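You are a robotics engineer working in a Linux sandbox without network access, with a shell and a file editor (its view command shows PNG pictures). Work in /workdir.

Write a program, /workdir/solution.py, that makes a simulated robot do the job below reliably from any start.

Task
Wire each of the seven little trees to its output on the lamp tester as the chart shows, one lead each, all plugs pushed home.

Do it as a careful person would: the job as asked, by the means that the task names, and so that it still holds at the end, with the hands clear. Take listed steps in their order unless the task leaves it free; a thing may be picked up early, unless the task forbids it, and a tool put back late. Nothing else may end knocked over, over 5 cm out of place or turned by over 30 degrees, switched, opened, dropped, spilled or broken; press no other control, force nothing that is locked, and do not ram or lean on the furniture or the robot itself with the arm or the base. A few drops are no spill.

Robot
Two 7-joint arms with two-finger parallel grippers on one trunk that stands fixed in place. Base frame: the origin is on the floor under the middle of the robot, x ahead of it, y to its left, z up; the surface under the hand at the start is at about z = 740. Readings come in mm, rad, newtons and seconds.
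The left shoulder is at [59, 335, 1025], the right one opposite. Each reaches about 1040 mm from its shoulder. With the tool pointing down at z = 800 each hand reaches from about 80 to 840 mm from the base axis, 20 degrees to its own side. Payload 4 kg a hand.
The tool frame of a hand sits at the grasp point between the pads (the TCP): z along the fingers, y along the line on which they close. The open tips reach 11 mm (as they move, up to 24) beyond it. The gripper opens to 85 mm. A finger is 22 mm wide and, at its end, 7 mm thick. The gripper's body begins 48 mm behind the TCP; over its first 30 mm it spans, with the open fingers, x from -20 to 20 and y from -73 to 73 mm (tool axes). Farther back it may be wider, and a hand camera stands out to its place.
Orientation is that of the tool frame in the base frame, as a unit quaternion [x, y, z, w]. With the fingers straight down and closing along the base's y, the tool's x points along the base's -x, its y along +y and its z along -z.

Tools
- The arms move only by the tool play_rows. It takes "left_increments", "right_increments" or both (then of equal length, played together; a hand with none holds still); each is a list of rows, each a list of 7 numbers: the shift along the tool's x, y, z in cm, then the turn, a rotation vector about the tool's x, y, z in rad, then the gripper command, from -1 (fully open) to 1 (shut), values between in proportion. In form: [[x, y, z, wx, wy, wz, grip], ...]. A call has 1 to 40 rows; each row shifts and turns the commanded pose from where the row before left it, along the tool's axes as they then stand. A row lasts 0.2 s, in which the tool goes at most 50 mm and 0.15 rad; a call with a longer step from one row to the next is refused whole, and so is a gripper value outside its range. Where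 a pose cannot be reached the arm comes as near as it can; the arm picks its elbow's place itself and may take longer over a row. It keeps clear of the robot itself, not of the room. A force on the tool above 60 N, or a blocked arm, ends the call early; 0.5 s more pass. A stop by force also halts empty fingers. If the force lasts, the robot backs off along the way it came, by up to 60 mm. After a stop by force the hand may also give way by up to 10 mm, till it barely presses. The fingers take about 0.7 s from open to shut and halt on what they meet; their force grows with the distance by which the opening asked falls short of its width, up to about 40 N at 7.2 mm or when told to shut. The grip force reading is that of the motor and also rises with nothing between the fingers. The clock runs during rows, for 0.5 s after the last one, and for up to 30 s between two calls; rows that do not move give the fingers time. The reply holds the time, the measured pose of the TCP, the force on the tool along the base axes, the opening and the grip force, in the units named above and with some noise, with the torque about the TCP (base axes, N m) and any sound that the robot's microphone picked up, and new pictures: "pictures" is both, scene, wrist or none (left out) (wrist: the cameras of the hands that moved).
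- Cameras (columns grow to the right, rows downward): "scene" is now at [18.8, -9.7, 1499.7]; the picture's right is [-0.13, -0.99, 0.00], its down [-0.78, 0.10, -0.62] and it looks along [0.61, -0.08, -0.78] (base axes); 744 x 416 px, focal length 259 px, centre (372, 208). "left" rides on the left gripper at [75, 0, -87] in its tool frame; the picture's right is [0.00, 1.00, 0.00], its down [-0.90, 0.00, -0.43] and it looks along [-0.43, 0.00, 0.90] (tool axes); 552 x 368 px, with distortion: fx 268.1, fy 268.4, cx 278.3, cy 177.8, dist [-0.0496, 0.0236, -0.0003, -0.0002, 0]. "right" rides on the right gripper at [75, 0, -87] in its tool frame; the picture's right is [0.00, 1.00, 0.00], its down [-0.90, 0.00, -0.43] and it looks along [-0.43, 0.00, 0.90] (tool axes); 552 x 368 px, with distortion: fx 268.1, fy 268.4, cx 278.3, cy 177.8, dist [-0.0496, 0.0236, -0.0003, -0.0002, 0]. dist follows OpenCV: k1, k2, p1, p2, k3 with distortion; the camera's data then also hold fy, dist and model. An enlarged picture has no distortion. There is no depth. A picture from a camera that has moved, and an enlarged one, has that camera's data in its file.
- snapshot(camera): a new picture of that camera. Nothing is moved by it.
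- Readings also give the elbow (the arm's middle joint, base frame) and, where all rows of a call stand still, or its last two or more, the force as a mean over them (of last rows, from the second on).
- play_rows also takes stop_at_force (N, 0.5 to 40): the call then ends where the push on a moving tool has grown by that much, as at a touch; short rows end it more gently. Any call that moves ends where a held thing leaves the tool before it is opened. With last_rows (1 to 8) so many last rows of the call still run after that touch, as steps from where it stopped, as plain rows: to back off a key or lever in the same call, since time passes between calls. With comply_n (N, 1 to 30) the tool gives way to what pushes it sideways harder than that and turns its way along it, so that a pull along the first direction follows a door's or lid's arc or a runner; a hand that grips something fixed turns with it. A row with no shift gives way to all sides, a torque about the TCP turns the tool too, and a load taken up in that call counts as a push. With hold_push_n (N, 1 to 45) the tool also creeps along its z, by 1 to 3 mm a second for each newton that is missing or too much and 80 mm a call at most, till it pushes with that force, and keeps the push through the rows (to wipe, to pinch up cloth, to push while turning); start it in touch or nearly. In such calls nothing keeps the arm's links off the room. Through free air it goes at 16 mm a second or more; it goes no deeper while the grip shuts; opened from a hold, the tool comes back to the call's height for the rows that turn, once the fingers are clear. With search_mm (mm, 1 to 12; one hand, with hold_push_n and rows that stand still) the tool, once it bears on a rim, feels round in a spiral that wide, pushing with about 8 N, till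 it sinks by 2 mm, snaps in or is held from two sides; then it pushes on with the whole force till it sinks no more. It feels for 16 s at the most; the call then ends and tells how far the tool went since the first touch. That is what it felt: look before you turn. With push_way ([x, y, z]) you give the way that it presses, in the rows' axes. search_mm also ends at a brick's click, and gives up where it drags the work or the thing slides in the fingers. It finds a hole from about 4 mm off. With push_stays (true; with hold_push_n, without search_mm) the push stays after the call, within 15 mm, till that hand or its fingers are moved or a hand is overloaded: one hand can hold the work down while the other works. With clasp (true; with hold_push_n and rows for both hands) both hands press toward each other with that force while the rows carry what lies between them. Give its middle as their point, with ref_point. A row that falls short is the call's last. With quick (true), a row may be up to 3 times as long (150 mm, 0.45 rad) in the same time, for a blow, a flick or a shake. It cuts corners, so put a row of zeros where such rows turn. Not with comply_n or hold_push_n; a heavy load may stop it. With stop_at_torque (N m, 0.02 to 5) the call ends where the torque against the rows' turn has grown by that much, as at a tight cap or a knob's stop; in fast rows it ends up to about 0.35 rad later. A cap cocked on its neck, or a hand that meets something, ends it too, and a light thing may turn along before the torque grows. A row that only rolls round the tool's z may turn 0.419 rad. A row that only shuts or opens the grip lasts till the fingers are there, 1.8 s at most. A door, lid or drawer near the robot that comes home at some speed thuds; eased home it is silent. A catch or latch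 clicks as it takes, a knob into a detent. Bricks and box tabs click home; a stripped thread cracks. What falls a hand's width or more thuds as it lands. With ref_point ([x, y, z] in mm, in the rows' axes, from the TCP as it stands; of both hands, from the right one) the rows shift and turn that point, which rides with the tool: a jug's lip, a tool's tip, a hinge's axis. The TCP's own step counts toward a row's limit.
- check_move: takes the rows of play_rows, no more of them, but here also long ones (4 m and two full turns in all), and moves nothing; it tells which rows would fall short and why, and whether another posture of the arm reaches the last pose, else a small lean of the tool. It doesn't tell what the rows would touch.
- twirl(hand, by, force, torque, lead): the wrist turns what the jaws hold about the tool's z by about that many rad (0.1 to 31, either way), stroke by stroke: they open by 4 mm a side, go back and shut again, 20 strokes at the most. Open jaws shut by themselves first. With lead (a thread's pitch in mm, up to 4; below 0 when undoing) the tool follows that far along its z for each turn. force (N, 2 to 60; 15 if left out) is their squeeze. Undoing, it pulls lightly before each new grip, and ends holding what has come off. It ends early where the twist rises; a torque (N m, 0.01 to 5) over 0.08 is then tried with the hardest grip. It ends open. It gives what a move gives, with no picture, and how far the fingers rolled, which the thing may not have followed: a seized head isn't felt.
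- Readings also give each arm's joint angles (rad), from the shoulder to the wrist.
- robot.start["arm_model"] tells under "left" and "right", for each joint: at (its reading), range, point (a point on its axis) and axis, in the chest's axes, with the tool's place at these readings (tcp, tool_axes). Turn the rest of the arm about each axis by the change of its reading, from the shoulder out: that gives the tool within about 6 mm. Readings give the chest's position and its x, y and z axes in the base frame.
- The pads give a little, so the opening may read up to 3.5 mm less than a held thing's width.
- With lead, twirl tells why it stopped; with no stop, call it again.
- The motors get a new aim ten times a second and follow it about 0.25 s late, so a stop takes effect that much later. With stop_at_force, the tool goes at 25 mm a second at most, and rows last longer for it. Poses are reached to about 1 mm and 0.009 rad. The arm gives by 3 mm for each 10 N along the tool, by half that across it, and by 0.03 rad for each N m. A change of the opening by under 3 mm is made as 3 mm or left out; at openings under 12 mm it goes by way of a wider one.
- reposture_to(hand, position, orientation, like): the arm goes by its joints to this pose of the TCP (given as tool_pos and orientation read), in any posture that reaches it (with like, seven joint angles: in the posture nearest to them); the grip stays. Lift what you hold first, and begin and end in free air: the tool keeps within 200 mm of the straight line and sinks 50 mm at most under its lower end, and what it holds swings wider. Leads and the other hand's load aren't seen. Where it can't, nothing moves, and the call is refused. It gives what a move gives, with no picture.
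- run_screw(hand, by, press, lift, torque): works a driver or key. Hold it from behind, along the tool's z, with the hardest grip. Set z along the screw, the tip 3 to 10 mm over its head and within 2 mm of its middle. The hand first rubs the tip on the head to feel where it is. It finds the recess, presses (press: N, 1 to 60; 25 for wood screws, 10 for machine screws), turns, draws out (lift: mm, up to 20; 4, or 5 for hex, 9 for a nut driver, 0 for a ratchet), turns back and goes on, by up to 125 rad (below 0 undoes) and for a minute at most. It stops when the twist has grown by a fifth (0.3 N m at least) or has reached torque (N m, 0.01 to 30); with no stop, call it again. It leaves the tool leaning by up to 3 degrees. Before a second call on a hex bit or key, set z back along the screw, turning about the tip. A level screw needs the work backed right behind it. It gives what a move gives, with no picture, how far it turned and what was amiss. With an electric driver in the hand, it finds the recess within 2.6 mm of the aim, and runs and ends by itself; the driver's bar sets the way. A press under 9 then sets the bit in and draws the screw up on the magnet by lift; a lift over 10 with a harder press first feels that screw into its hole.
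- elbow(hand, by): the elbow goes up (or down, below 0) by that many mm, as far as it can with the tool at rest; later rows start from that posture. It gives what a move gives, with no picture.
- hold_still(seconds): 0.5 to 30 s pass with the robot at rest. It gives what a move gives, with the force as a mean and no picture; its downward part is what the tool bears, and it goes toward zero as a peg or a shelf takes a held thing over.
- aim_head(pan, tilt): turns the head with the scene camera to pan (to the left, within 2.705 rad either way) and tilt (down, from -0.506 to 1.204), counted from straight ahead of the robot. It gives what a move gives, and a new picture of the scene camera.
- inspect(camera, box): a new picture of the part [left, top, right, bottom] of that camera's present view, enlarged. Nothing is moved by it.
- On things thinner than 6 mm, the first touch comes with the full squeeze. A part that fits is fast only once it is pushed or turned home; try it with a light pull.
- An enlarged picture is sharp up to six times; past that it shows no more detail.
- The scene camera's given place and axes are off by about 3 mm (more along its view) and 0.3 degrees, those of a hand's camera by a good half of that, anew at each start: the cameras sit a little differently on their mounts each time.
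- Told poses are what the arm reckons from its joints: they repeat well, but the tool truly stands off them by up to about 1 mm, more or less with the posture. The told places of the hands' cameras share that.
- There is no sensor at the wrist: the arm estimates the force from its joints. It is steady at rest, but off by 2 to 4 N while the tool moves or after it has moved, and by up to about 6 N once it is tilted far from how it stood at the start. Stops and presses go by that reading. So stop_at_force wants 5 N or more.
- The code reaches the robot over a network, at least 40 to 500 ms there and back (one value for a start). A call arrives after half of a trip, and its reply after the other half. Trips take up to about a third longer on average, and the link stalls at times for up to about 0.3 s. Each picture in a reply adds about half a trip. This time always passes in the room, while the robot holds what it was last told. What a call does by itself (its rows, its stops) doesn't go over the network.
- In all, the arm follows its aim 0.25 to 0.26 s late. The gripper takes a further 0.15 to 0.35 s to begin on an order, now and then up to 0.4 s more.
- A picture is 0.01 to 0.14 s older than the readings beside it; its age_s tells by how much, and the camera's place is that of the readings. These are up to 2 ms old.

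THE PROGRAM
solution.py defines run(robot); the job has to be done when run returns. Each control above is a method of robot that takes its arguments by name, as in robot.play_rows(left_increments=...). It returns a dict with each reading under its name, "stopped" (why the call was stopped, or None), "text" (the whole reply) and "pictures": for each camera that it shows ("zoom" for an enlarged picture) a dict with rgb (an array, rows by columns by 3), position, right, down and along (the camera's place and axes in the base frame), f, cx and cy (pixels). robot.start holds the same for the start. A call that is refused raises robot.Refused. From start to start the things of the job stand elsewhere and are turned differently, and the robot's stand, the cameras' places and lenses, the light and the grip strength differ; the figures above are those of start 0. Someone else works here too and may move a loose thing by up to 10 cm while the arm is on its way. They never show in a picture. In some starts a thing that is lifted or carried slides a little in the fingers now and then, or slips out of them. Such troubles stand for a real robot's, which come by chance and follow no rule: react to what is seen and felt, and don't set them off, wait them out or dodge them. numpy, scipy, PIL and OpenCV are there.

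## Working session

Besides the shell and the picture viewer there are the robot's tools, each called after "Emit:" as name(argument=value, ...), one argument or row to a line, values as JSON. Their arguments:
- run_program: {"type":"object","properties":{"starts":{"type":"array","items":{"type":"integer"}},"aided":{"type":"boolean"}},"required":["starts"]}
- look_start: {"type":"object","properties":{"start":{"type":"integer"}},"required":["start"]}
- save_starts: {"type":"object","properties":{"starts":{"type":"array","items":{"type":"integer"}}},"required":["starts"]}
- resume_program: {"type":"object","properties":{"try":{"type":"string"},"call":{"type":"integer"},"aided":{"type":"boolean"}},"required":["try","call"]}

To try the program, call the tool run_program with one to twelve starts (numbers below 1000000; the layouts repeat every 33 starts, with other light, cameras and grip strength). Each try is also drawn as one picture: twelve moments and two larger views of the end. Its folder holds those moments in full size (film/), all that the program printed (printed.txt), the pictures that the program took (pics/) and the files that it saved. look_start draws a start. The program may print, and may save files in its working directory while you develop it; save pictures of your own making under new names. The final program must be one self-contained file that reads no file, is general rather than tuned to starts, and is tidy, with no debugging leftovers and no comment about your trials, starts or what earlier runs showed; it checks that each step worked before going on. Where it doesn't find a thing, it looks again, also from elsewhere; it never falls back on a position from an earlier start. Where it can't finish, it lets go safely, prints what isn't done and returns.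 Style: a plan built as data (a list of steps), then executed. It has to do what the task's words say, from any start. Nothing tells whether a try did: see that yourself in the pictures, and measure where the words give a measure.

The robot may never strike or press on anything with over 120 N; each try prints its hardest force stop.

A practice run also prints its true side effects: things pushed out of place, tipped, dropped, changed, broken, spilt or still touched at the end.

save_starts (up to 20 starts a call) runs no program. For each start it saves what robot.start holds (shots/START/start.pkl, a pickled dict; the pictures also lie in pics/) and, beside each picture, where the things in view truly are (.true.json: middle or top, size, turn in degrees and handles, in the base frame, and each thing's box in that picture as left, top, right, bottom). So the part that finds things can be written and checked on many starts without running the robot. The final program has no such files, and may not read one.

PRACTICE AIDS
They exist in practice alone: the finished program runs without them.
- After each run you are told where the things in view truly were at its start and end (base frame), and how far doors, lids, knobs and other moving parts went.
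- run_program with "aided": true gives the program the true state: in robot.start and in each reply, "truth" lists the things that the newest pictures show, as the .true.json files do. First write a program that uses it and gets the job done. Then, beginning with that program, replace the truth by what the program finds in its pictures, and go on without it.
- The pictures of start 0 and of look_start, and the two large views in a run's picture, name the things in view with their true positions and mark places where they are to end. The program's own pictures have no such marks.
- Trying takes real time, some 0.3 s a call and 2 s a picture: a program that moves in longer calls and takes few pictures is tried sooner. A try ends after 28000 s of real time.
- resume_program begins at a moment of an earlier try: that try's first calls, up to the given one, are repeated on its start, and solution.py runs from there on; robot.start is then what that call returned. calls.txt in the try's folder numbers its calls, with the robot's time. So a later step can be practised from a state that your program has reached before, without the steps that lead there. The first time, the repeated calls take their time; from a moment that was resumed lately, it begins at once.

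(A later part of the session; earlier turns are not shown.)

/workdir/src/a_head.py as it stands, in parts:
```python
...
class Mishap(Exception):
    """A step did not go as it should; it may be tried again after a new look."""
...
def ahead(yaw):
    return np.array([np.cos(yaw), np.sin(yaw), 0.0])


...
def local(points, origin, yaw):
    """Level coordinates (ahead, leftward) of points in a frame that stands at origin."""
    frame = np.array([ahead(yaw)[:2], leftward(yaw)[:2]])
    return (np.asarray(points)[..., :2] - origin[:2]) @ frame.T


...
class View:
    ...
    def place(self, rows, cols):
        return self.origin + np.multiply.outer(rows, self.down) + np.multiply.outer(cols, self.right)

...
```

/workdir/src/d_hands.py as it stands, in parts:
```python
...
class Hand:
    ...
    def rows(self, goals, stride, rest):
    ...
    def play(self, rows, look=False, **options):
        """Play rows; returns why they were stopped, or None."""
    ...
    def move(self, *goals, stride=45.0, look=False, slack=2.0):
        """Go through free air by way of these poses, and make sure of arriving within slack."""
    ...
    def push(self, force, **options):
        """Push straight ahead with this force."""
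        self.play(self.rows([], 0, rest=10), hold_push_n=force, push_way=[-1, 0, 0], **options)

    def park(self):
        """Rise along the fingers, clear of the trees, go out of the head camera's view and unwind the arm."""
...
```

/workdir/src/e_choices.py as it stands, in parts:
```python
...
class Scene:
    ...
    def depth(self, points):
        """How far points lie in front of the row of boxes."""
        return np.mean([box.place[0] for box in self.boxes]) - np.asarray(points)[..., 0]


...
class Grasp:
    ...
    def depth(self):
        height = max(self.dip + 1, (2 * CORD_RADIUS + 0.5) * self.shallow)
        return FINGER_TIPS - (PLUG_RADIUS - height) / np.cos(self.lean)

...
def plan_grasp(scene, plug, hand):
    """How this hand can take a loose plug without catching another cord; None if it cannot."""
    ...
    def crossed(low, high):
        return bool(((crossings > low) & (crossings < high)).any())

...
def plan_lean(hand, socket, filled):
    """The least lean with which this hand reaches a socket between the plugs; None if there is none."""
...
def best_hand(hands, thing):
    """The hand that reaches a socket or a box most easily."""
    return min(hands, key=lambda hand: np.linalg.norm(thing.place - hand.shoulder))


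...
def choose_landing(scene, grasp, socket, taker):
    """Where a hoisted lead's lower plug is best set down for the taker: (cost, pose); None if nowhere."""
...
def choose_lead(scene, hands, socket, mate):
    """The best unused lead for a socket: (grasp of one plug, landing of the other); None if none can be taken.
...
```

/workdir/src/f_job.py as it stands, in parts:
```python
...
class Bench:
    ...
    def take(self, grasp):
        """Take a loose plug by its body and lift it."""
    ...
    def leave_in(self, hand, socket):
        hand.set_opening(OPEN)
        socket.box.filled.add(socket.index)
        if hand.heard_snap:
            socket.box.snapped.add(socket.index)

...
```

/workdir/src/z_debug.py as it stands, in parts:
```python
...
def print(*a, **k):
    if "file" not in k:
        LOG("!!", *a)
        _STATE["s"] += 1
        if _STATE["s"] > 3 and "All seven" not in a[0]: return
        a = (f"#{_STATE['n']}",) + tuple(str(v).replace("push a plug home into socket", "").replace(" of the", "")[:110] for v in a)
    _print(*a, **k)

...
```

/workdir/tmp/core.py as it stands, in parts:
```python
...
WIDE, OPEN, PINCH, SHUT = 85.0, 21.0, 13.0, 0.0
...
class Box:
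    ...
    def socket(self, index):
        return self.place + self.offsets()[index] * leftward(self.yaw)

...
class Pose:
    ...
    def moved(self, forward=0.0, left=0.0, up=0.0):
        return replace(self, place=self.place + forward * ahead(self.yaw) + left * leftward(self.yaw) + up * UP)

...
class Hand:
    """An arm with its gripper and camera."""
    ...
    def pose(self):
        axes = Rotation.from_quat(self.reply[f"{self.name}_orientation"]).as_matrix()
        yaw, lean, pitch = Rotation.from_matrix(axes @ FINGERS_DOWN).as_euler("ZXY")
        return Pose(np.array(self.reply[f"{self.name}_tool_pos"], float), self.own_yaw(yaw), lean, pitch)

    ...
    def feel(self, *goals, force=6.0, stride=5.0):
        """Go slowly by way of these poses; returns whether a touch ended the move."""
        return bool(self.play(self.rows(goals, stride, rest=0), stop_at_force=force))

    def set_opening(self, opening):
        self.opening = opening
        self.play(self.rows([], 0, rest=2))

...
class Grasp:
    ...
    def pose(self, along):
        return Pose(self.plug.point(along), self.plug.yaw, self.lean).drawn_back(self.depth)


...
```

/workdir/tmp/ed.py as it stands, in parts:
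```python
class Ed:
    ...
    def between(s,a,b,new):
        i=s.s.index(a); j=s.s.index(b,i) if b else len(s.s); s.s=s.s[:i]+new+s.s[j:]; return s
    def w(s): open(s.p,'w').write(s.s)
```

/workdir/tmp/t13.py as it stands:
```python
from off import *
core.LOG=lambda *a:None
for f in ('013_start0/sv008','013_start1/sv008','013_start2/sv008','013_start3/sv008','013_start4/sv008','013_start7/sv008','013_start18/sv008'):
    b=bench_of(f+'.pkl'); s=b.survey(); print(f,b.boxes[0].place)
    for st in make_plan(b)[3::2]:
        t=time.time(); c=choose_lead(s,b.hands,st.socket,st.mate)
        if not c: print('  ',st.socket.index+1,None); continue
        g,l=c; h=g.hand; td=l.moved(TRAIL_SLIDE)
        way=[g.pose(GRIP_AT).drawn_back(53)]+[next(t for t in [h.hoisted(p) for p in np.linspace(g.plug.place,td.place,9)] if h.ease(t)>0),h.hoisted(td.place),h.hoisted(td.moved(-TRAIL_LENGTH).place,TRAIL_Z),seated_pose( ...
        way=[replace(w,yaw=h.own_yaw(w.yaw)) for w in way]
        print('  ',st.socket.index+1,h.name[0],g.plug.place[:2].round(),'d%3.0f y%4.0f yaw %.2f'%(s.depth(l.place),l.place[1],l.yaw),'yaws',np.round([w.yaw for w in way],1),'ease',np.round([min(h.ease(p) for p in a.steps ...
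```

```bash
cd /workdir; cat > tmp/sum.py <<'E'
import sys,re,glob,numpy as np
# sum.py run-prefix : one-line digests
for d in sorted(sum((glob.glob('/workdir/runs/'+a+'*') for a in sys.argv[1:]),[])):
    L=open(d+'/log.txt').read().splitlines(); out=[]; land=None
    nums=lambda s:[float(v) for v in re.findall(r'-?\d+\.?\d*(?:e-?\d+)?',s)]
    for l in L:
        m=re.match(r'#(\d+) (\d+)s (\S+) ?(.*)',l)
        if not m: out.append('\n   TB '+l[:100]); continue
        n,t,k,r=m.groups()
        if k=='first': land=nums(r.split(' to ')[1]); g=nums(r.split('[')[1].split(' to ')[0]); out.append('| #%s o%s%s'%(n,r.split()[1],'' if g[-1]<1 else '(c%d)'%g[-1]))
        elif k=='second':
            v=nums(r.split('[')[1])
            if land: out.append('L(%d,%d,%.1f)'%(v[0]-land[0],v[1]-land[1],v[3]-land[3])); land=None
            if v[4]<25: out.append('sure%d'%v[4])
            if 'None' in r: out.append('NOGRASP')
            elif v[-1]>0: out.append('c%d'%v[-1])
        elif k=='push':
            v=nums(r.split('[')[1]); ok='True' in r
            if not ok or r.startswith('2') or abs(v[1])>1.5 or v[0]>9 or v[0]<1: out.append('%s%s(%.0f,%.0f)'%('P2' if r.startswith('2') else 'P','' if ok else 'F',v[0],v[1]))
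        elif k=='hover':
            v=nums(r)
            if np.hypot(*v[:2])>4.5: out.append('hov(%.0f,%.0f)'%tuple(v[:2]))
        elif k=='touch':
            if abs(nums(r)[0])>1: out.append('touch%.0f'%nums(r)[0])
        elif k=='steady': out.append('S%s%s%.0f'%(r[0],'' if 'True' in r else 'F',nums(r.split('[')[1])[0]))
        elif k=='!!': out.append('!!#%s %s'%(n,r.split(': ')[-1][:60]) if 'Not done' not in r else 'X')
        elif k in('reposture','free','tug','press','pinch','lift'): out.append('%s#%s'%(k,n))
    print(d.split('/')[-1],L[-1].split()[1],' '.join(out),'\n')
E
python tmp/sum.py 016; ls runs/016_start4 | grep -v sv; sed -n 1,22p runs/016_start4/log.txt | cut -c1-170
```

```text
016_start0 774s St-12 Sl-10 Ss17 Ss-15 | #37 o6 L(39,5,-0.2) | #70 o4 L(16,-11,-0.2) | #103 o2 PF(1,-1) P2(5,-2) L(19,-8,-0.3) PF(-0,-0) P2(3,-1) | #138 o1 L(12,-2,-0.3) | #171 o3 L(23,7,0.3) PF(1,0) P2(4,1) | #205 o5 L(27,22,0.4) | #238 o7 L(36,-69,0.4) !!#271 All seven trees are wired. 

016_start2 752s St-16 Sl-9 Sl-18 Ss-5 Ss-15 | #43 o6 hov(-9,-1) L(28,-24,-0.3) | #76 o4(c40) touch3 L(22,6,-0.4) | #109 o2 L(22,-7,-0.3) sure21 | #142 o1 L(19,-11,-0.3) | #175 o3 L(0,29,0.4) | #208 o5 L(41,33,0.5) PF(1,6) P2(9,7) Ss-4 | #249 o7(c30) P(9,-0) L(38,-11,0.4) !!#287 All seven trees are wired. 

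016_start3 842s St-12 Sl-1 Sl-14 Ss17 Ss-12 | #45 o6 L(7,10,-0.2) | #78 o4 L(11,-35,-0.2) c30 | #113 o2 L(53,-35,-0.4) PF(-2,0) P2(4,-0) | #147 o1 L(23,-40,-0.2) | #180 o3 L(47,-9,0.4) | #213 o5 L(16,23,0.2) | #246 o7 L(29,-41,0.3) !!#279 All seven trees are wired. 

016_start4 854s St-14 Sl-6 Sl-15 Ss12 Ss-14 | #43 o6 L(20,-22,-0.0) PF(-5,2) P2(4,3) | #77 o4 L(26,-28,-0.3) | #110 o2 L(-13,-34,-0.1) | #143 o1 L(19,6,-0.2) P(1,-1) | #176 o3 L(1,22,0.2) | #209 o5 L(17,39,0.1) | #242 o7 L(27,-22,0.3) !!#275 All seven trees are wired. 

calls.txt
film
film.png
log.txt
moves.txt
pics
printed.txt
solution.py
#6 9s plan [6, 4, 2, 1, 3, 5, 7]
#8 9s survey 15 ([550.7, -29.3], -0.2) ([543.4, 277.3], 1.9) ([525.5, -301.2], -6.4) rings 0
#10 23s steady tester True [-13.8    1.03  -0.26] [-1.6, 0.5, 1.4]
#15 31s survey 15 ([551.7, -29.3], -0.2) ([543.4, 277.3], 1.9) ([525.5, -301.2], -6.4) rings 0
#17 42s steady long trough True [-5.92 -0.   -0.46] [0.1, -0.6, 0.1]
#22 50s survey 16 ([551.7, -29.3], -0.2) ([552.5, 278.2], -0.2) ([525.5, -301.2], -6.4) rings 0
#24 61s steady long trough True [-14.93   0.07  -0.66] [-1.5, -0.2, 1.2]
#29 68s survey 16 ([551.7, -29.3], -0.2) ([552.5, 279.2], -0.4) ([525.5, -301.2], -6.4) rings 0
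#31 80s steady short trough True [11.7  -0.2  -1.36] [-0.8, 0.7, -0.1]
#36 88s survey 14 ([551.7, -29.3], -0.2) ([552.5, 279.2], -0.4) ([551.6, -305.0], -0.4) rings 0
#38 99s steady short trough True [-14.45  -0.    -0.36] [-1.2, 1.6, 0.8]
#43 106s survey 14 ([551.7, -29.3], -0.2) ([552.5, 279.2], -0.4) ([551.6, -305.0], -0.4) rings 0
#43 106s first socket 6 of the tester left [443.   342.05 747.  ] 1.57 -7.0 0 0.0 to [431.92 300.   765.  ] 1.68
#44 112s hover [-4.2  -1.45] 0.02 False
#46 116s touch 0.3 False
#54 155s rings [0.03 0.05 0.66 0.  ] [0.51 2.5  0.  ]
#56 163s push True [ 2.7  -0.63] 1.3 lean -0.0 cam -0.75
#61 171s survey 14 ([551.7, -29.3], -0.2) ([552.5, 279.2], -0.4) ([551.6, -305.0], -0.4) rings 0.22
#61 171s second socket 4 of the long trough [452.25 278.   747.  ] 1.64 44.38 ('left', -7.0, 0, 0)
#62 177s hover [ 0.72 -1.05] 0.04 False
#64 181s touch 0.3 False
#69 193s rings [0.01 0.62] [-0.  -0.5  0. ]
```

View /workdir/runs/016_start4/film.png

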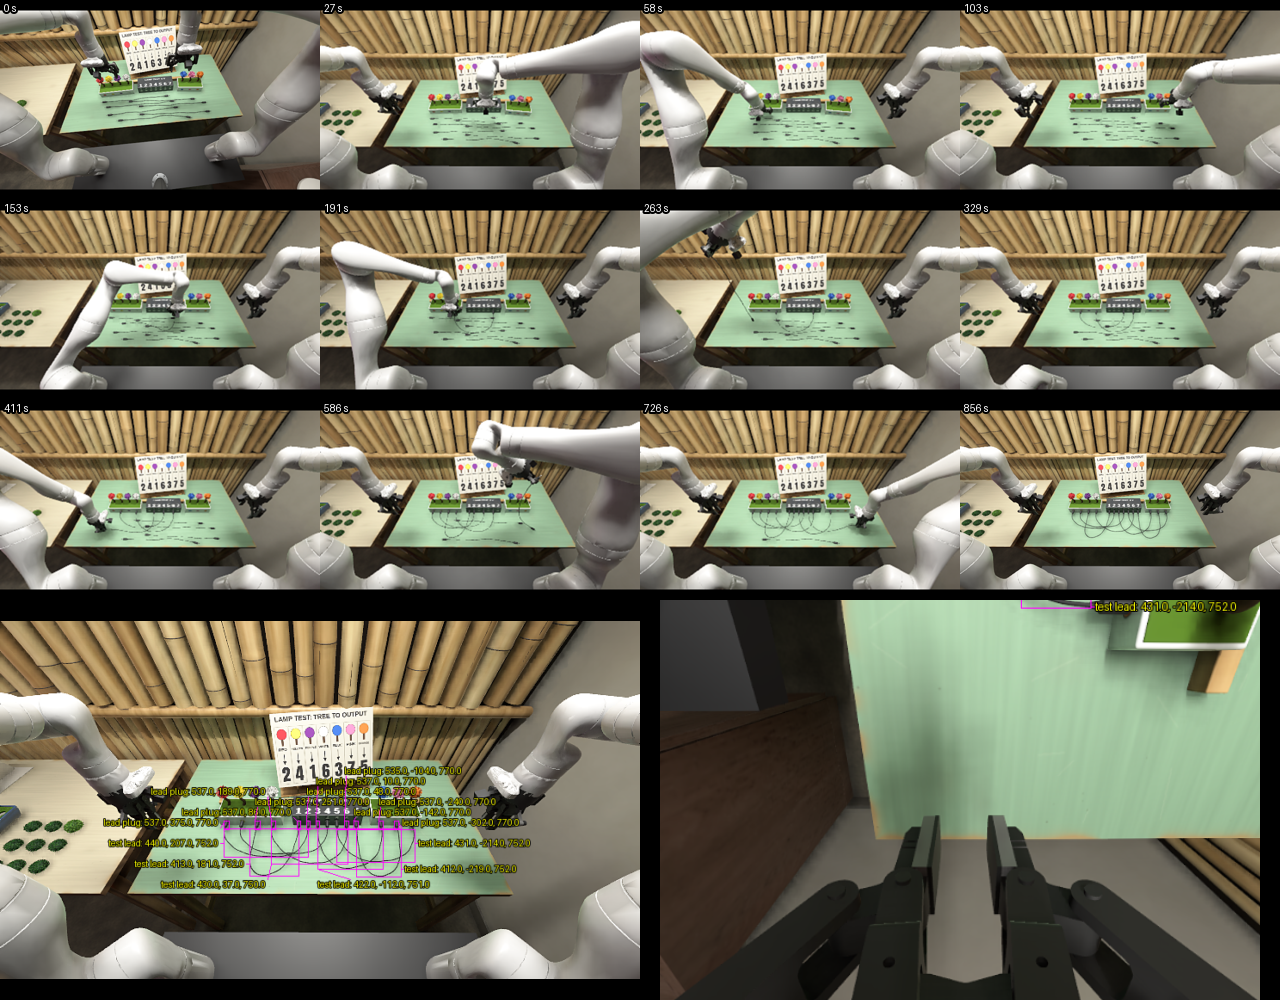

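```bash
cd /workdir; awk '$1>=54 && $1<=58' runs/016_start4/moves.txt | cut -c1-420; grep -h " push" runs/016_start4/log.txt | cut -c1-80; cat > solution.py <<'E'
def run(robot):
    r = robot.snapshot(camera="scene")
    for t in r.get("truth", []):
        if "plug" in str(t) and "770" in str(t): print(str(t)[:300])
    print({k: type(v).__name__ for k, v in r.items() if "left" not in k and "right" not in k})
E
```

```text
54 154.6 l 5 [485.3, -106.4, 788.1] [1.1, 0.6, -0.1] 13.7 [0.5, 1.1, -0.7, 1.2, 0.7, 1.1, 1.9] 
55 157.1 l 6 [510.8, -103.3, 787.7] [-0.7, -0.1, 0.4] 13.7 [0.5, 1.1, -0.8, 1.1, 0.7, 1.2, 2.0] 
56 162.7 l 10 [531.1, -104.4, 789.3] [-2.6, -0.8, 0.1] 13.7 [0.5, 1.2, -0.8, 0.8, 0.6, 1.4, 2.1] stopped in row 10 (left hand): it sank and bears again, or is held from two sides the left tool went since the first touch: [11.1, -0.5, 0.9] heard: snap
57 164.5 l 2 [531.2, -104.4, 789.4] [-0.3, -1.2, 0.6] 21.5 [0.5, 1.2, -0.8, 0.8, 0.6, 1.4, 2.1] 
58 166.9 l 7 [498.9, -106.7, 950.1] [0.8, -0.7, 0.3] 21.5 [0.5, 1.0, -0.8, 0.7, 0.6, 1.7, 2.1] 
#56 163s push True [ 2.7  -0.63] 1.3 lean -0.0 cam -0.75
#71 214s push False [-4.57  2.46] -0.1 lean -0.0 cam -0.5
#72 219s push 2 True [3.53 2.73] -0.7
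#90 285s push True [ 2.84 -0.54] 0.8 lean -0.0 cam -0.88
#105 321s push True [ 1.74 -0.16] 0.2 lean -0.0 cam -0.5
#123 390s push True [ 3.14 -0.3 ] 0.5 lean -0.0 cam -0.75
#138 427s push True [1.49 0.22] 0.5 lean -0.0 cam -0.62
#156 500s push True [ 2.21 -0.52] 0.2 lean -0.0 cam -0.62
#171 536s push True [ 0.82 -0.67] 0.3 lean -0.0 cam -0.62
#189 600s push True [4.7  1.01] -0.3 lean 0.0 cam -1.0
#204 636s push True [ 3.09 -0.02] 0.2 lean 0.0 cam -0.62
#222 705s push True [6.11 0.34] 0.8 lean 0.0 cam -1.0
#237 742s push True [4.71 0.19] 0.1 lean 0.0 cam -0.75
#255 810s push True [5.92 0.09] 0.2 lean 0.0 cam -0.75
#270 846s push True [4.19 0.05] 0.3 lean 0.0 cam -1.0
```

Emit:
resume_program(
  try="runs/016_start4",
  call=61,
  aided=true,
)

```text
start 4: the program ran to its end; ended at 173 s after 1 calls; force stops 0; side effects: none; picture: runs/017_start4/film.png
truly, at the start (base frame, mm): test lead middle [323.0, -1.0, 743.0]; lead plug middle [324.0, 242.0, 747.0], turned -180.0 degrees; lead plug middle [300.0, -242.0, 747.0], turned -15.0 degrees; test lead middle [342.0, -148.0, 742.0]; lead plug middle [355.0, 95.0, 747.0], turned 176.0 degrees; lead plug middle [330.0, -392.0, 747.0], turned -2.0 degrees; test lead middle [381.0, 78.0, 743.0]; lead plug middle [373.0, 322.0, 747.0], turned 2.0 degrees; lead plug middle [387.0, -166.0, 747.0], turned -179.0 degrees; test lead middle [415.0, -145.0, 743.0]; lead plug middle [422.0, 99.0, 747.0], turned -1.0 degrees; lead plug middle [406.0, -388.0, 747.0], turned 178.0 degrees; test lead middle [440.0, 98.0, 742.0]; lead plug middle [439.0, 342.0, 747.0], turned -180.0 degrees; lead plug middle [444.0, -146.0, 747.0], turned 1.0 degrees; test lead middle [460.0, -66.0, 743.0]
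truly, at the end (base frame, mm): test lead middle [323.0, -1.0, 743.0]; lead plug middle [324.0, 242.0, 747.0], turned -180.0 degrees; lead plug middle [300.0, -242.0, 747.0], turned -15.0 degrees; test lead middle [342.0, -148.0, 742.0]; lead plug middle [355.0, 95.0, 747.0], turned 176.0 degrees; lead plug middle [330.0, -392.0, 747.0], turned -2.0 degrees; test lead middle [381.0, 78.0, 743.0]; lead plug middle [373.0, 322.0, 747.0], turned 2.0 degrees; lead plug middle [387.0, -166.0, 747.0], turned -179.0 degrees; test lead middle [415.0, -145.0, 743.0]; lead plug middle [422.0, 99.0, 747.0], turned -2.0 degrees; lead plug middle [406.0, -388.0, 747.0], turned 178.0 degrees; test lead middle [441.0, 48.0, 749.0]; lead plug middle [535.0, -104.0, 770.0], turned 98.0 degrees; lead plug middle [448.0, 278.0, 747.0], turned -174.0 degrees; test lead middle [460.0, -66.0, 743.0]
{'name': 'lead plug', 'centre': [535.0, -104.0, 770.0], 'size': [14.0, 14.0, 50.0], 'yaw': 98.0, 'tilt': 89, 'foot_top_z': [762.0, 779.0]}
{'stopped': 'NoneType', 'text': 'str', 'taken': 'str', 'truth': 'list', 'pictures': 'dict'}
```

```bash
cd /workdir; for s in 0 2 3 4; do grep -o "first touch: \[[^]]*\].\{0,12\}" runs/016_start$s/moves.txt | sed 's/first touch: //; s/ heard: snap/s/; s/, /,/g' | tr '\n' ' '; echo; done; awk '($1>=69 && $1<=74)' runs/016_start4/moves.txt | cut -c1-300;  awk '($1>=233 && $1<=240)' runs/016_start2/moves.txt | cut -c1-300
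cat src/[a-d]_*.py > solution.py; cat >> solution.py <<'E'
def LOG(*a): pass
def run(robot):
    h=Hand(robot,"left"); h.opening=SHUT
    def T(n):
        r=robot.snapshot(camera="scene")
        print(n,h.pose.place,h.reply["left_force"],[(t["centre"],t["tilt"]) for t in r["truth"] if t["name"]=="lead plug" and t["centre"][2]>760],h.heard_snap)
    T("after search")
    h.feel(h.pose.moved(20),force=25,stride=1.5); T("feel25")
    h.feel(h.pose.moved(20),force=36,stride=1.5); T("feel36")
    h.set_opening(OPEN); T("open"); h.set_opening(SHUT); T("shut")
    h.feel(h.pose.moved(20),force=30,stride=1.5); T("feel30")
    h.set_opening(OPEN); T("open")
E
```

```text
[5.6,0.0,-0.1]s [10.4,0.1,-0.2]s [10.1,-0.3,0.7]s [8.0,0.3,0.0]s [6.5,-0.1,0.9] [6.9,0.1,0.8] [10.9,0.0,0.1]s [9.7,-0.1,0.0]s [11.1,0.5,1.3]s [7.6,0.3,0.9] [13.4,0.6,0.3]s [11.1,0.2,0.6]s [9.7,0.3,0.7]s [9.4,0.2,-0.1]s 
[11.2,-0.7,-0.1]s [11.5,-0.4,0.3]s [12.8,-0.9,-0.3]s [10.2,-0.6,-0.3]s [11.4,-0.6,0.4]s [7.2,-0.1,-0.3]s [12.6,-0.6,0.6]s [7.6,-0.2,-0.3]s [12.7,0.3,-0.2]s [10.8,0.2,-0.3]s [15.0,0.2,0.4]s [3.1,6.3,5.4] [12.4,-0.3,0.3]s [7.6,0.1,-0.3]s 
[10.3,-0.7,0.0]s [10.7,0.2,-0.1]s [7.8,-0.3,-0.1]s [10.4,-0.2,-0.3]s [7.9,-0.4,0.9]s [3.4,-0.1,2.3] [8.9,-0.4,0.0]s [6.7,0.1,-0.5]s [12.5,0.1,-0.1]s [11.3,0.0,-0.1]s [9.9,0.3,0.4]s [7.9,0.0,-0.4]s [9.6,0.2,-0.1]s [11.2,0.3,-0.4]s 
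[11.1,-0.5,0.9]s [3.1,2.7,-0.3] [12.3,-0.4,0.5]s [10.6,-0.1,-0.2]s [11.9,-0.7,0.6]s [10.7,-0.1,0.1]s [11.6,-0.5,0.5]s [10.8,-0.2,0.8]s [8.0,0.3,0.0]s [11.0,-0.1,-0.1]s [12.8,0.2,0.6]s [8.7,-0.1,-0.2]s [12.8,0.0,-0.2]s [11.5,0.0,-0.1]s 
69 193.2 l 5 [485.9, 186.1, 787.5] [0.9, 0.5, 2.1] 13.7 [-0.2, 0.9, -0.8, 1.8, 0.9, 0.9, 2.1] 
70 195.7 l 6 [510.0, 184.8, 788.5] [0.4, -0.9, 0.0] 13.7 [-0.2, 0.9, -0.8, 1.7, 0.8, 0.9, 2.1] 
71 214.1 l 10 [523.5, 187.8, 787.9] [-5.7, 0.4, -2.1] 14.1 [-0.1, 0.9, -0.8, 1.6, 0.8, 1.0, 2.1]  the left tool went since the first touch: [3.1, 2.7, -0.3]
72 218.6 l 17 [531.6, 188.0, 787.3] [-1.6, -0.5, -1.1] 14.1 [-0.1, 0.9, -0.8, 1.6, 0.8, 1.0, 2.2] stopped in row 17 (left hand): the force on the tool changed by as much as was asked heard: snap
73 220.4 l 2 [531.4, 187.9, 787.5] [-1.0, 0.8, 1.2] 21.5 [-0.1, 0.9, -0.8, 1.6, 0.8, 1.0, 2.2] 
74 222.8 l 7 [493.6, 183.1, 950.2] [0.4, -0.9, -1.1] 21.5 [-0.2, 0.7, -1.0, 1.5, 0.6, 1.3, 2.3] 
233 607.9 r 13 [531.6, -406.1, 817.0] [-2.0, -0.4, -2.0] 13.6 [-0.6, 0.8, -0.8, 1.7, 0.7, 0.9, 2.7] 
234 609.5 r 5 [531.4, -407.3, 788.3] [-0.3, 1.9, 1.1] 13.6 [-0.6, 0.9, -0.8, 1.7, 0.8, 0.9, 2.7] 
235 611.3 r 6 [553.3, -409.4, 787.5] [-0.6, -1.7, -1.3] 13.6 [-0.6, 0.9, -0.8, 1.6, 0.8, 0.9, 2.7] 
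236 626.5 r 10 [572.7, -403.2, 793.0] [-10.6, 4.5, -8.4] 13.6 [-0.6, 1.0, -0.8, 1.5, 0.7, 1.0, 2.7]  the right tool went since the first touch: [3.1, 6.3, 5.4]
237 630.5 r 17 [580.8, -402.9, 791.2] [-36.8, 6.1, -1.7] 13.6 [-0.6, 1.0, -0.8, 1.5, 0.7, 1.0, 2.7]  heard: snap
238 631.9 r 2 [586.6, -406.2, 792.6] [-32.0, 1.4, -0.6] 21.5 [-0.6, 1.0, -0.8, 1.5, 0.7, 1.0, 2.8] 
239 633.8 r 7 [561.1, -405.5, 956.7] [0.2, 1.3, -0.3] 21.2 [-0.7, 0.7, -0.9, 1.4, 0.6, 1.3, 2.8] 
240 637.2 r 14 [395.2, -480.3, 989.1] [-0.1, 2.7, -0.6] 21.2 [-0.9, 0.3, -0.6, 1.8, 0.2, 1.1, 1.8] 
```

Emit:
resume_program(
  try="runs/016_start4",
  call=56,
  aided=true,
)

```text
start 4: the program ran to its end; ended at 184 s after 13 calls; force stops 0; side effects: lamp tester is still touched; picture: runs/018_start4/film.png
truly, at the start (base frame, mm): test lead middle [323.0, -1.0, 743.0]; lead plug middle [324.0, 242.0, 747.0], turned -180.0 degrees; lead plug middle [300.0, -242.0, 747.0], turned -15.0 degrees; test lead middle [342.0, -148.0, 742.0]; lead plug middle [355.0, 95.0, 747.0], turned 176.0 degrees; lead plug middle [330.0, -392.0, 747.0], turned -2.0 degrees; test lead middle [381.0, 78.0, 743.0]; lead plug middle [373.0, 322.0, 747.0], turned 2.0 degrees; lead plug middle [387.0, -166.0, 747.0], turned -179.0 degrees; test lead middle [415.0, -145.0, 743.0]; lead plug middle [422.0, 99.0, 747.0], turned -1.0 degrees; lead plug middle [406.0, -388.0, 747.0], turned 178.0 degrees; test lead middle [440.0, 98.0, 742.0]; lead plug middle [439.0, 342.0, 747.0], turned -180.0 degrees; lead plug middle [444.0, -146.0, 747.0], turned 1.0 degrees; test lead middle [460.0, -66.0, 743.0]
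truly, at the end (base frame, mm): test lead middle [323.0, -1.0, 743.0]; lead plug middle [324.0, 242.0, 747.0], turned -180.0 degrees; lead plug middle [300.0, -242.0, 747.0], turned -15.0 degrees; test lead middle [342.0, -148.0, 742.0]; lead plug middle [355.0, 95.0, 747.0], turned 176.0 degrees; lead plug middle [330.0, -392.0, 747.0], turned -2.0 degrees; test lead middle [381.0, 78.0, 743.0]; lead plug middle [373.0, 322.0, 747.0], turned 2.0 degrees; lead plug middle [387.0, -166.0, 747.0], turned -179.0 degrees; test lead middle [415.0, -145.0, 743.0]; lead plug middle [422.0, 99.0, 747.0], turned -2.0 degrees; lead plug middle [406.0, -388.0, 747.0], turned 178.0 degrees; test lead middle [441.0, 47.0, 749.0]; lead plug middle [535.0, -106.0, 770.0], turned 93.0 degrees; lead plug middle [448.0, 278.0, 747.0], turned -174.0 degrees; test lead middle [460.0, -66.0, 743.0]
after search [ 530.9 -104.3  789.3] [-2.6, -0.8, 0.1] [([535.0, -104.0, 771.0], 88)] False
feel25 [ 531.1 -105.2  789.1] [-1.3, 1.0, 1.0] [([535.0, -104.0, 771.0], 88)] False
feel36 [ 531.1 -106.2  789. ] [-2.9, -0.3, 1.3] [([535.0, -106.0, 770.0], 89)] False
open [ 531.  -104.3  789.4] [-1.7, -0.3, 1.2] [([535.0, -106.0, 770.0], 89)] False
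shut [ 531.  -105.6  789.2] [0.0, -2.5, -0.2] [([535.0, -105.0, 770.0], 89)] False
feel30 [ 531.1 -106.5  789.1] [-3.5, -1.9, 0.7] [([535.0, -106.0, 770.0], 89)] False
open [ 531.1 -104.9  789.4] [-2.4, -0.9, 1.0] [([535.0, -106.0, 770.0], 89)] False
```

```bash
cd /workdir; python - <<'E'
import re
for s,face in ((0,700),(2,600),(3,650),(4,550)):
    L=open(f'runs/016_start{s}/moves.txt').read().splitlines(); out=[]
    for i,l in enumerate(L):
        if 'snap' in l:
            v=[float(x) for x in re.findall(r'-?\d+\.?\d*',L[i+1].split('[')[1])]
            out.append('%.1f'%(face-v[0]))
    print(s,'tester',out[0::2],'tree',out[1::2])
E
grep -n "HULL = " -A4 src/d_hands.py; ls runs/018_start4/film runs/018_start4/pics; grep -rn "GRIP_AT" src/*.py | cut -c1-150
```

```text
0 tester ['18.5', '18.7', '17.0', '17.9', '18.3', '20.6', '18.4'] tree ['18.6', '18.4', '19.7', '18.9', '22.9', '22.5', '20.4']
2 tester ['18.3', '18.1', '18.1', '18.4', '19.5', '20.4', '19.1'] tree ['20.2', '19.8', '19.7', '20.4', '20.8', '13.4', '20.8']
3 tester ['18.4', '17.5', '18.0', '18.2', '18.6', '18.9', '18.5'] tree ['19.3', '19.6', '19.0', '19.7', '21.6', '20.9', '21.0']
4 tester ['18.8', '18.8', '18.5', '19.2', '21.1', '19.2', '19.9'] tree ['18.6', '20.5', '20.4', '21.2', '22.0', '20.8', '21.8']
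6:HULL = np.concatenate(
7-    [grid([-x, 0, x], [-y, 0, y], [z]) for z, x, y in (
8-        (24, 11, 17), (16, 11, 21), (3, 11, 22), (-10, 11, 23), (-18, 13, 33), (-27, 14, 42), (-33, 16, 45),
9-        (-39, 16, 49), (-45, 20, 52), (-55, 20, 58), (-66, 20, 64), (-90, 36, 45), (-130, 36, 45))]
10-    + [grid([55, 95], [-25, 25], [-70, -105])])
runs/018_start4/film:
00_0s.png
01_13s.png
02_38s.png
03_50s.png
04_75s.png
05_88s.png
06_112s.png
07_141s.png
08_163s.png
09_172s.png
10_181s.png
11_184s.png

runs/018_start4/pics:
077_scene.json
077_scene.png
079_scene.json
079_scene.png
081_scene.json
081_scene.png
083_scene.json
083_scene.png
085_scene.json
085_scene.png
087_scene.json
087_scene.png
089_scene.json
089_scene.png
src/a_head.py:41:GRIP_AT = -7.0
src/e_choices.py:96:    for landing, opening, usable, cost in ((GRIP_AT, OPEN, not crossed(-24, 10), 0),
src/e_choices.py:103:            grasp = next((g for g in leaning if possible(g.pose(landing)) and possible(g.pose(GRIP_AT))), None)
src/e_choices.py:105:                grasp.backs_out = landing <= GRIP_AT and crossed(-14, 32)
src/e_choices.py:115:    return Pose(place - (BODY_END - GRIP_AT) * ahead(yaw), yaw, lean).drawn_back(depth)
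src/f_job.py:104:                         for along in (grasp.landing, GRIP_AT))
src/f_job.py:106:        if grasp.landing != GRIP_AT:
```

```bash
cd /workdir/tmp; cat > e21.py <<'E'
from ed import Ed
Ed('a_head.py').r('GRIP_AT = -7.0','GRIP_AT = -10.0').w()
e=Ed('d_hands.py')
e.r('''(-10, 11, 23), (-18, 13, 33), (-27, 14, 42), (-33, 16, 45),
        (-39, 16, 49), (-45''','''(-10, 11, 23), (-18, 19, 33), (-27, 19, 42), (-33, 19, 45),
        (-39, 19, 49), (-45''')
e.between('''    def push(self, force''','''    def park(self)''','''    def push(self):
        """Push slowly straight ahead until the tool bears firmly."""
        self.feel(self.pose.moved(50), force=38, stride=1.5)

    def search(self):
        """Feel round for a hole straight ahead."""
        self.play(self.rows([], 0, rest=10), hold_push_n=20, push_way=[-1, 0, 0], search_mm=5)

''')
e.w()
e=Ed('f_job.py')
e.between('''        hand.heard_snap = False
        hand.push(30''','''    def leave_in''','''        hand.heard_snap = False

        def missed():
            LOG("push", hand.heard_snap, local(hand.pose.place, home.place, yaw), hand.pose.place[2] - home.place[2], "lean", lean, "cam", hand.camera_shift)
            return not hand.heard_snap and local(hand.pose.place, home.place, yaw)[0] < -4

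        hand.push()
        if missed():
            hand.search()
            hand.push()
            if missed():
                hand.move(hand.pose.moved(-30), stride=8)
                raise Mishap(f"the pin did not find {socket}")
        self.leave_in(hand, socket)

''')
e.r('''lean).moved(-9)''','''lean).moved(-8)''').r('''        hand.push(45)
''','''        hand.push()
''').r('''push it as hard as a plug may need.''','''push it the rest of the way.''')
e.w()
e=Ed('e_choices.py')
e.r('''(abs(scene.depth(places) - 130) - 15)''','''(abs(scene.depth(places) - 140) - 15)''')
e.r('''not crossed(-24, 10), 0)''','''not crossed(-26, 8), 0)''')
e.between('''def choose_lead(''','''def choose_grasp''','''def choose_lead(scene, hands, socket, mate):
    """The best unused lead for a socket: (grasp of one plug, landing of the other); None if none can be taken.

    Leads near the boxes go first, since the loops will cover that part of the table,
    and so do leads that the other hand would find hard to take.
    """
    taker, options = best_hand(hands, mate), []
    for hand, other in (hands, hands[::-1]):
        lean = plan_lean(hand, socket, socket.box.filled)
        for plug in scene.plugs if lean is not None else []:
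            grasp = plug.socket is None and plan_grasp(scene, plug, hand)
            if grasp and grasp.fit_to_plug_in:
                rival = plug.partner and plan_grasp(scene, plug.partner, other)
                cost = (grasp.cost + 200 * abs(lean) + 0.7 * np.mean(scene.depth(plug.cord)) + 1000 * (hand is not taker)
                        + 5 * max(0, 30 - len(plug.cord)) - 0.6 * (min(rival.cost, 100) if rival else 100))
                options.append((cost, grasp))
    landings = [(cost, grasp, choose_landing(scene, grasp, socket, taker))
                for cost, grasp in sorted(options, key=lambda option: option[0])[:4]]
    options = [(cost + landing[0], grasp, landing[1]) for cost, grasp, landing in landings if landing]
    return min(options, key=lambda option: option[0])[1:] if options else None


''')
e.w()
E
python e21.py; python t13.py | cut -c1-60,100-| grep -v "^   [421] \|^   [57] "; cd ..; sed -i "s/if not ok or r.startswith('2') or abs(v\[1\])>1.5 or v\[0\]>9 or v\[0\]<1/if not ok or abs(v[1])>1.5 or v[0]>9 or v[0]<0/" tmp/sum.py; ./build.sh
```

```text
013_start0/sv008 [699.73 -80.26 770.  ]
   6 l [562. 246.] d130 y 255 yaw 1.73 yaws [1.6 1.  1.2 0.7
   3 r [ 593. -354.] d120 y-450 yaw -1.71 yaws [-1.5 -1.2 -1] 0.2s
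013_start1/sv008 [647.22 -33.16 770.  ]
   6 l [600. 385.] d150 y 300 yaw 1.75 yaws [1.6 1.2 1.4 0.9
   3 r [ 506. -323.] d150 y-405 yaw -1.75 yaws [-1.6 -1.3 -1] 0.1s
013_start2/sv008 [602.67 -81.   770.  ]
   6 l [479. 402.] d160 y 240 yaw 1.79 yaws [1.4 1.5 1.3 0.8
   3 r [ 490. -397.] d140 y-450 yaw -1.74 yaws [-1.5 -1.4 -1] 0.2s
013_start3/sv008 [649.31 -29.18 770.  ]
   6 l [533. 284.] d130 y 300 yaw 1.74 yaws [1.5 1.1 1.3 0.9
   3 r [ 570. -305.] d100 y-405 yaw -1.66 yaws [-1.6 -1.1 -1] 0.1s
013_start4/sv008 [550.94 -29.28 770.  ]
   6 l [443. 342.] d120 y 300 yaw 1.71 yaws [1.6 1.4 1.5 1. 
   3 r [ 409. -388.] d150 y-390 yaw -1.78 yaws [-1.6 -1.5 -1] 0.2s
013_start7/sv008 [649.27 -76.7  770.  ]
   6 l [609. 346.] d160 y 255 yaw 1.79 yaws [1.6 1.1 1.3 0.8
   3 r [ 526. -422.] d150 y-450 yaw -1.77 yaws [-1.5 -1.4 -1] 0.1s
013_start18/sv008 [645.63 -27.11 770.  ]
   6 l [572. 382.] d120 y 300 yaw 1.69 yaws [1.6 1.3 1.3 0.9
   3 r [ 579. -303.] d120 y-405 yaw -1.68 yaws [-1.6 -1.1 -1] 0.2s
```

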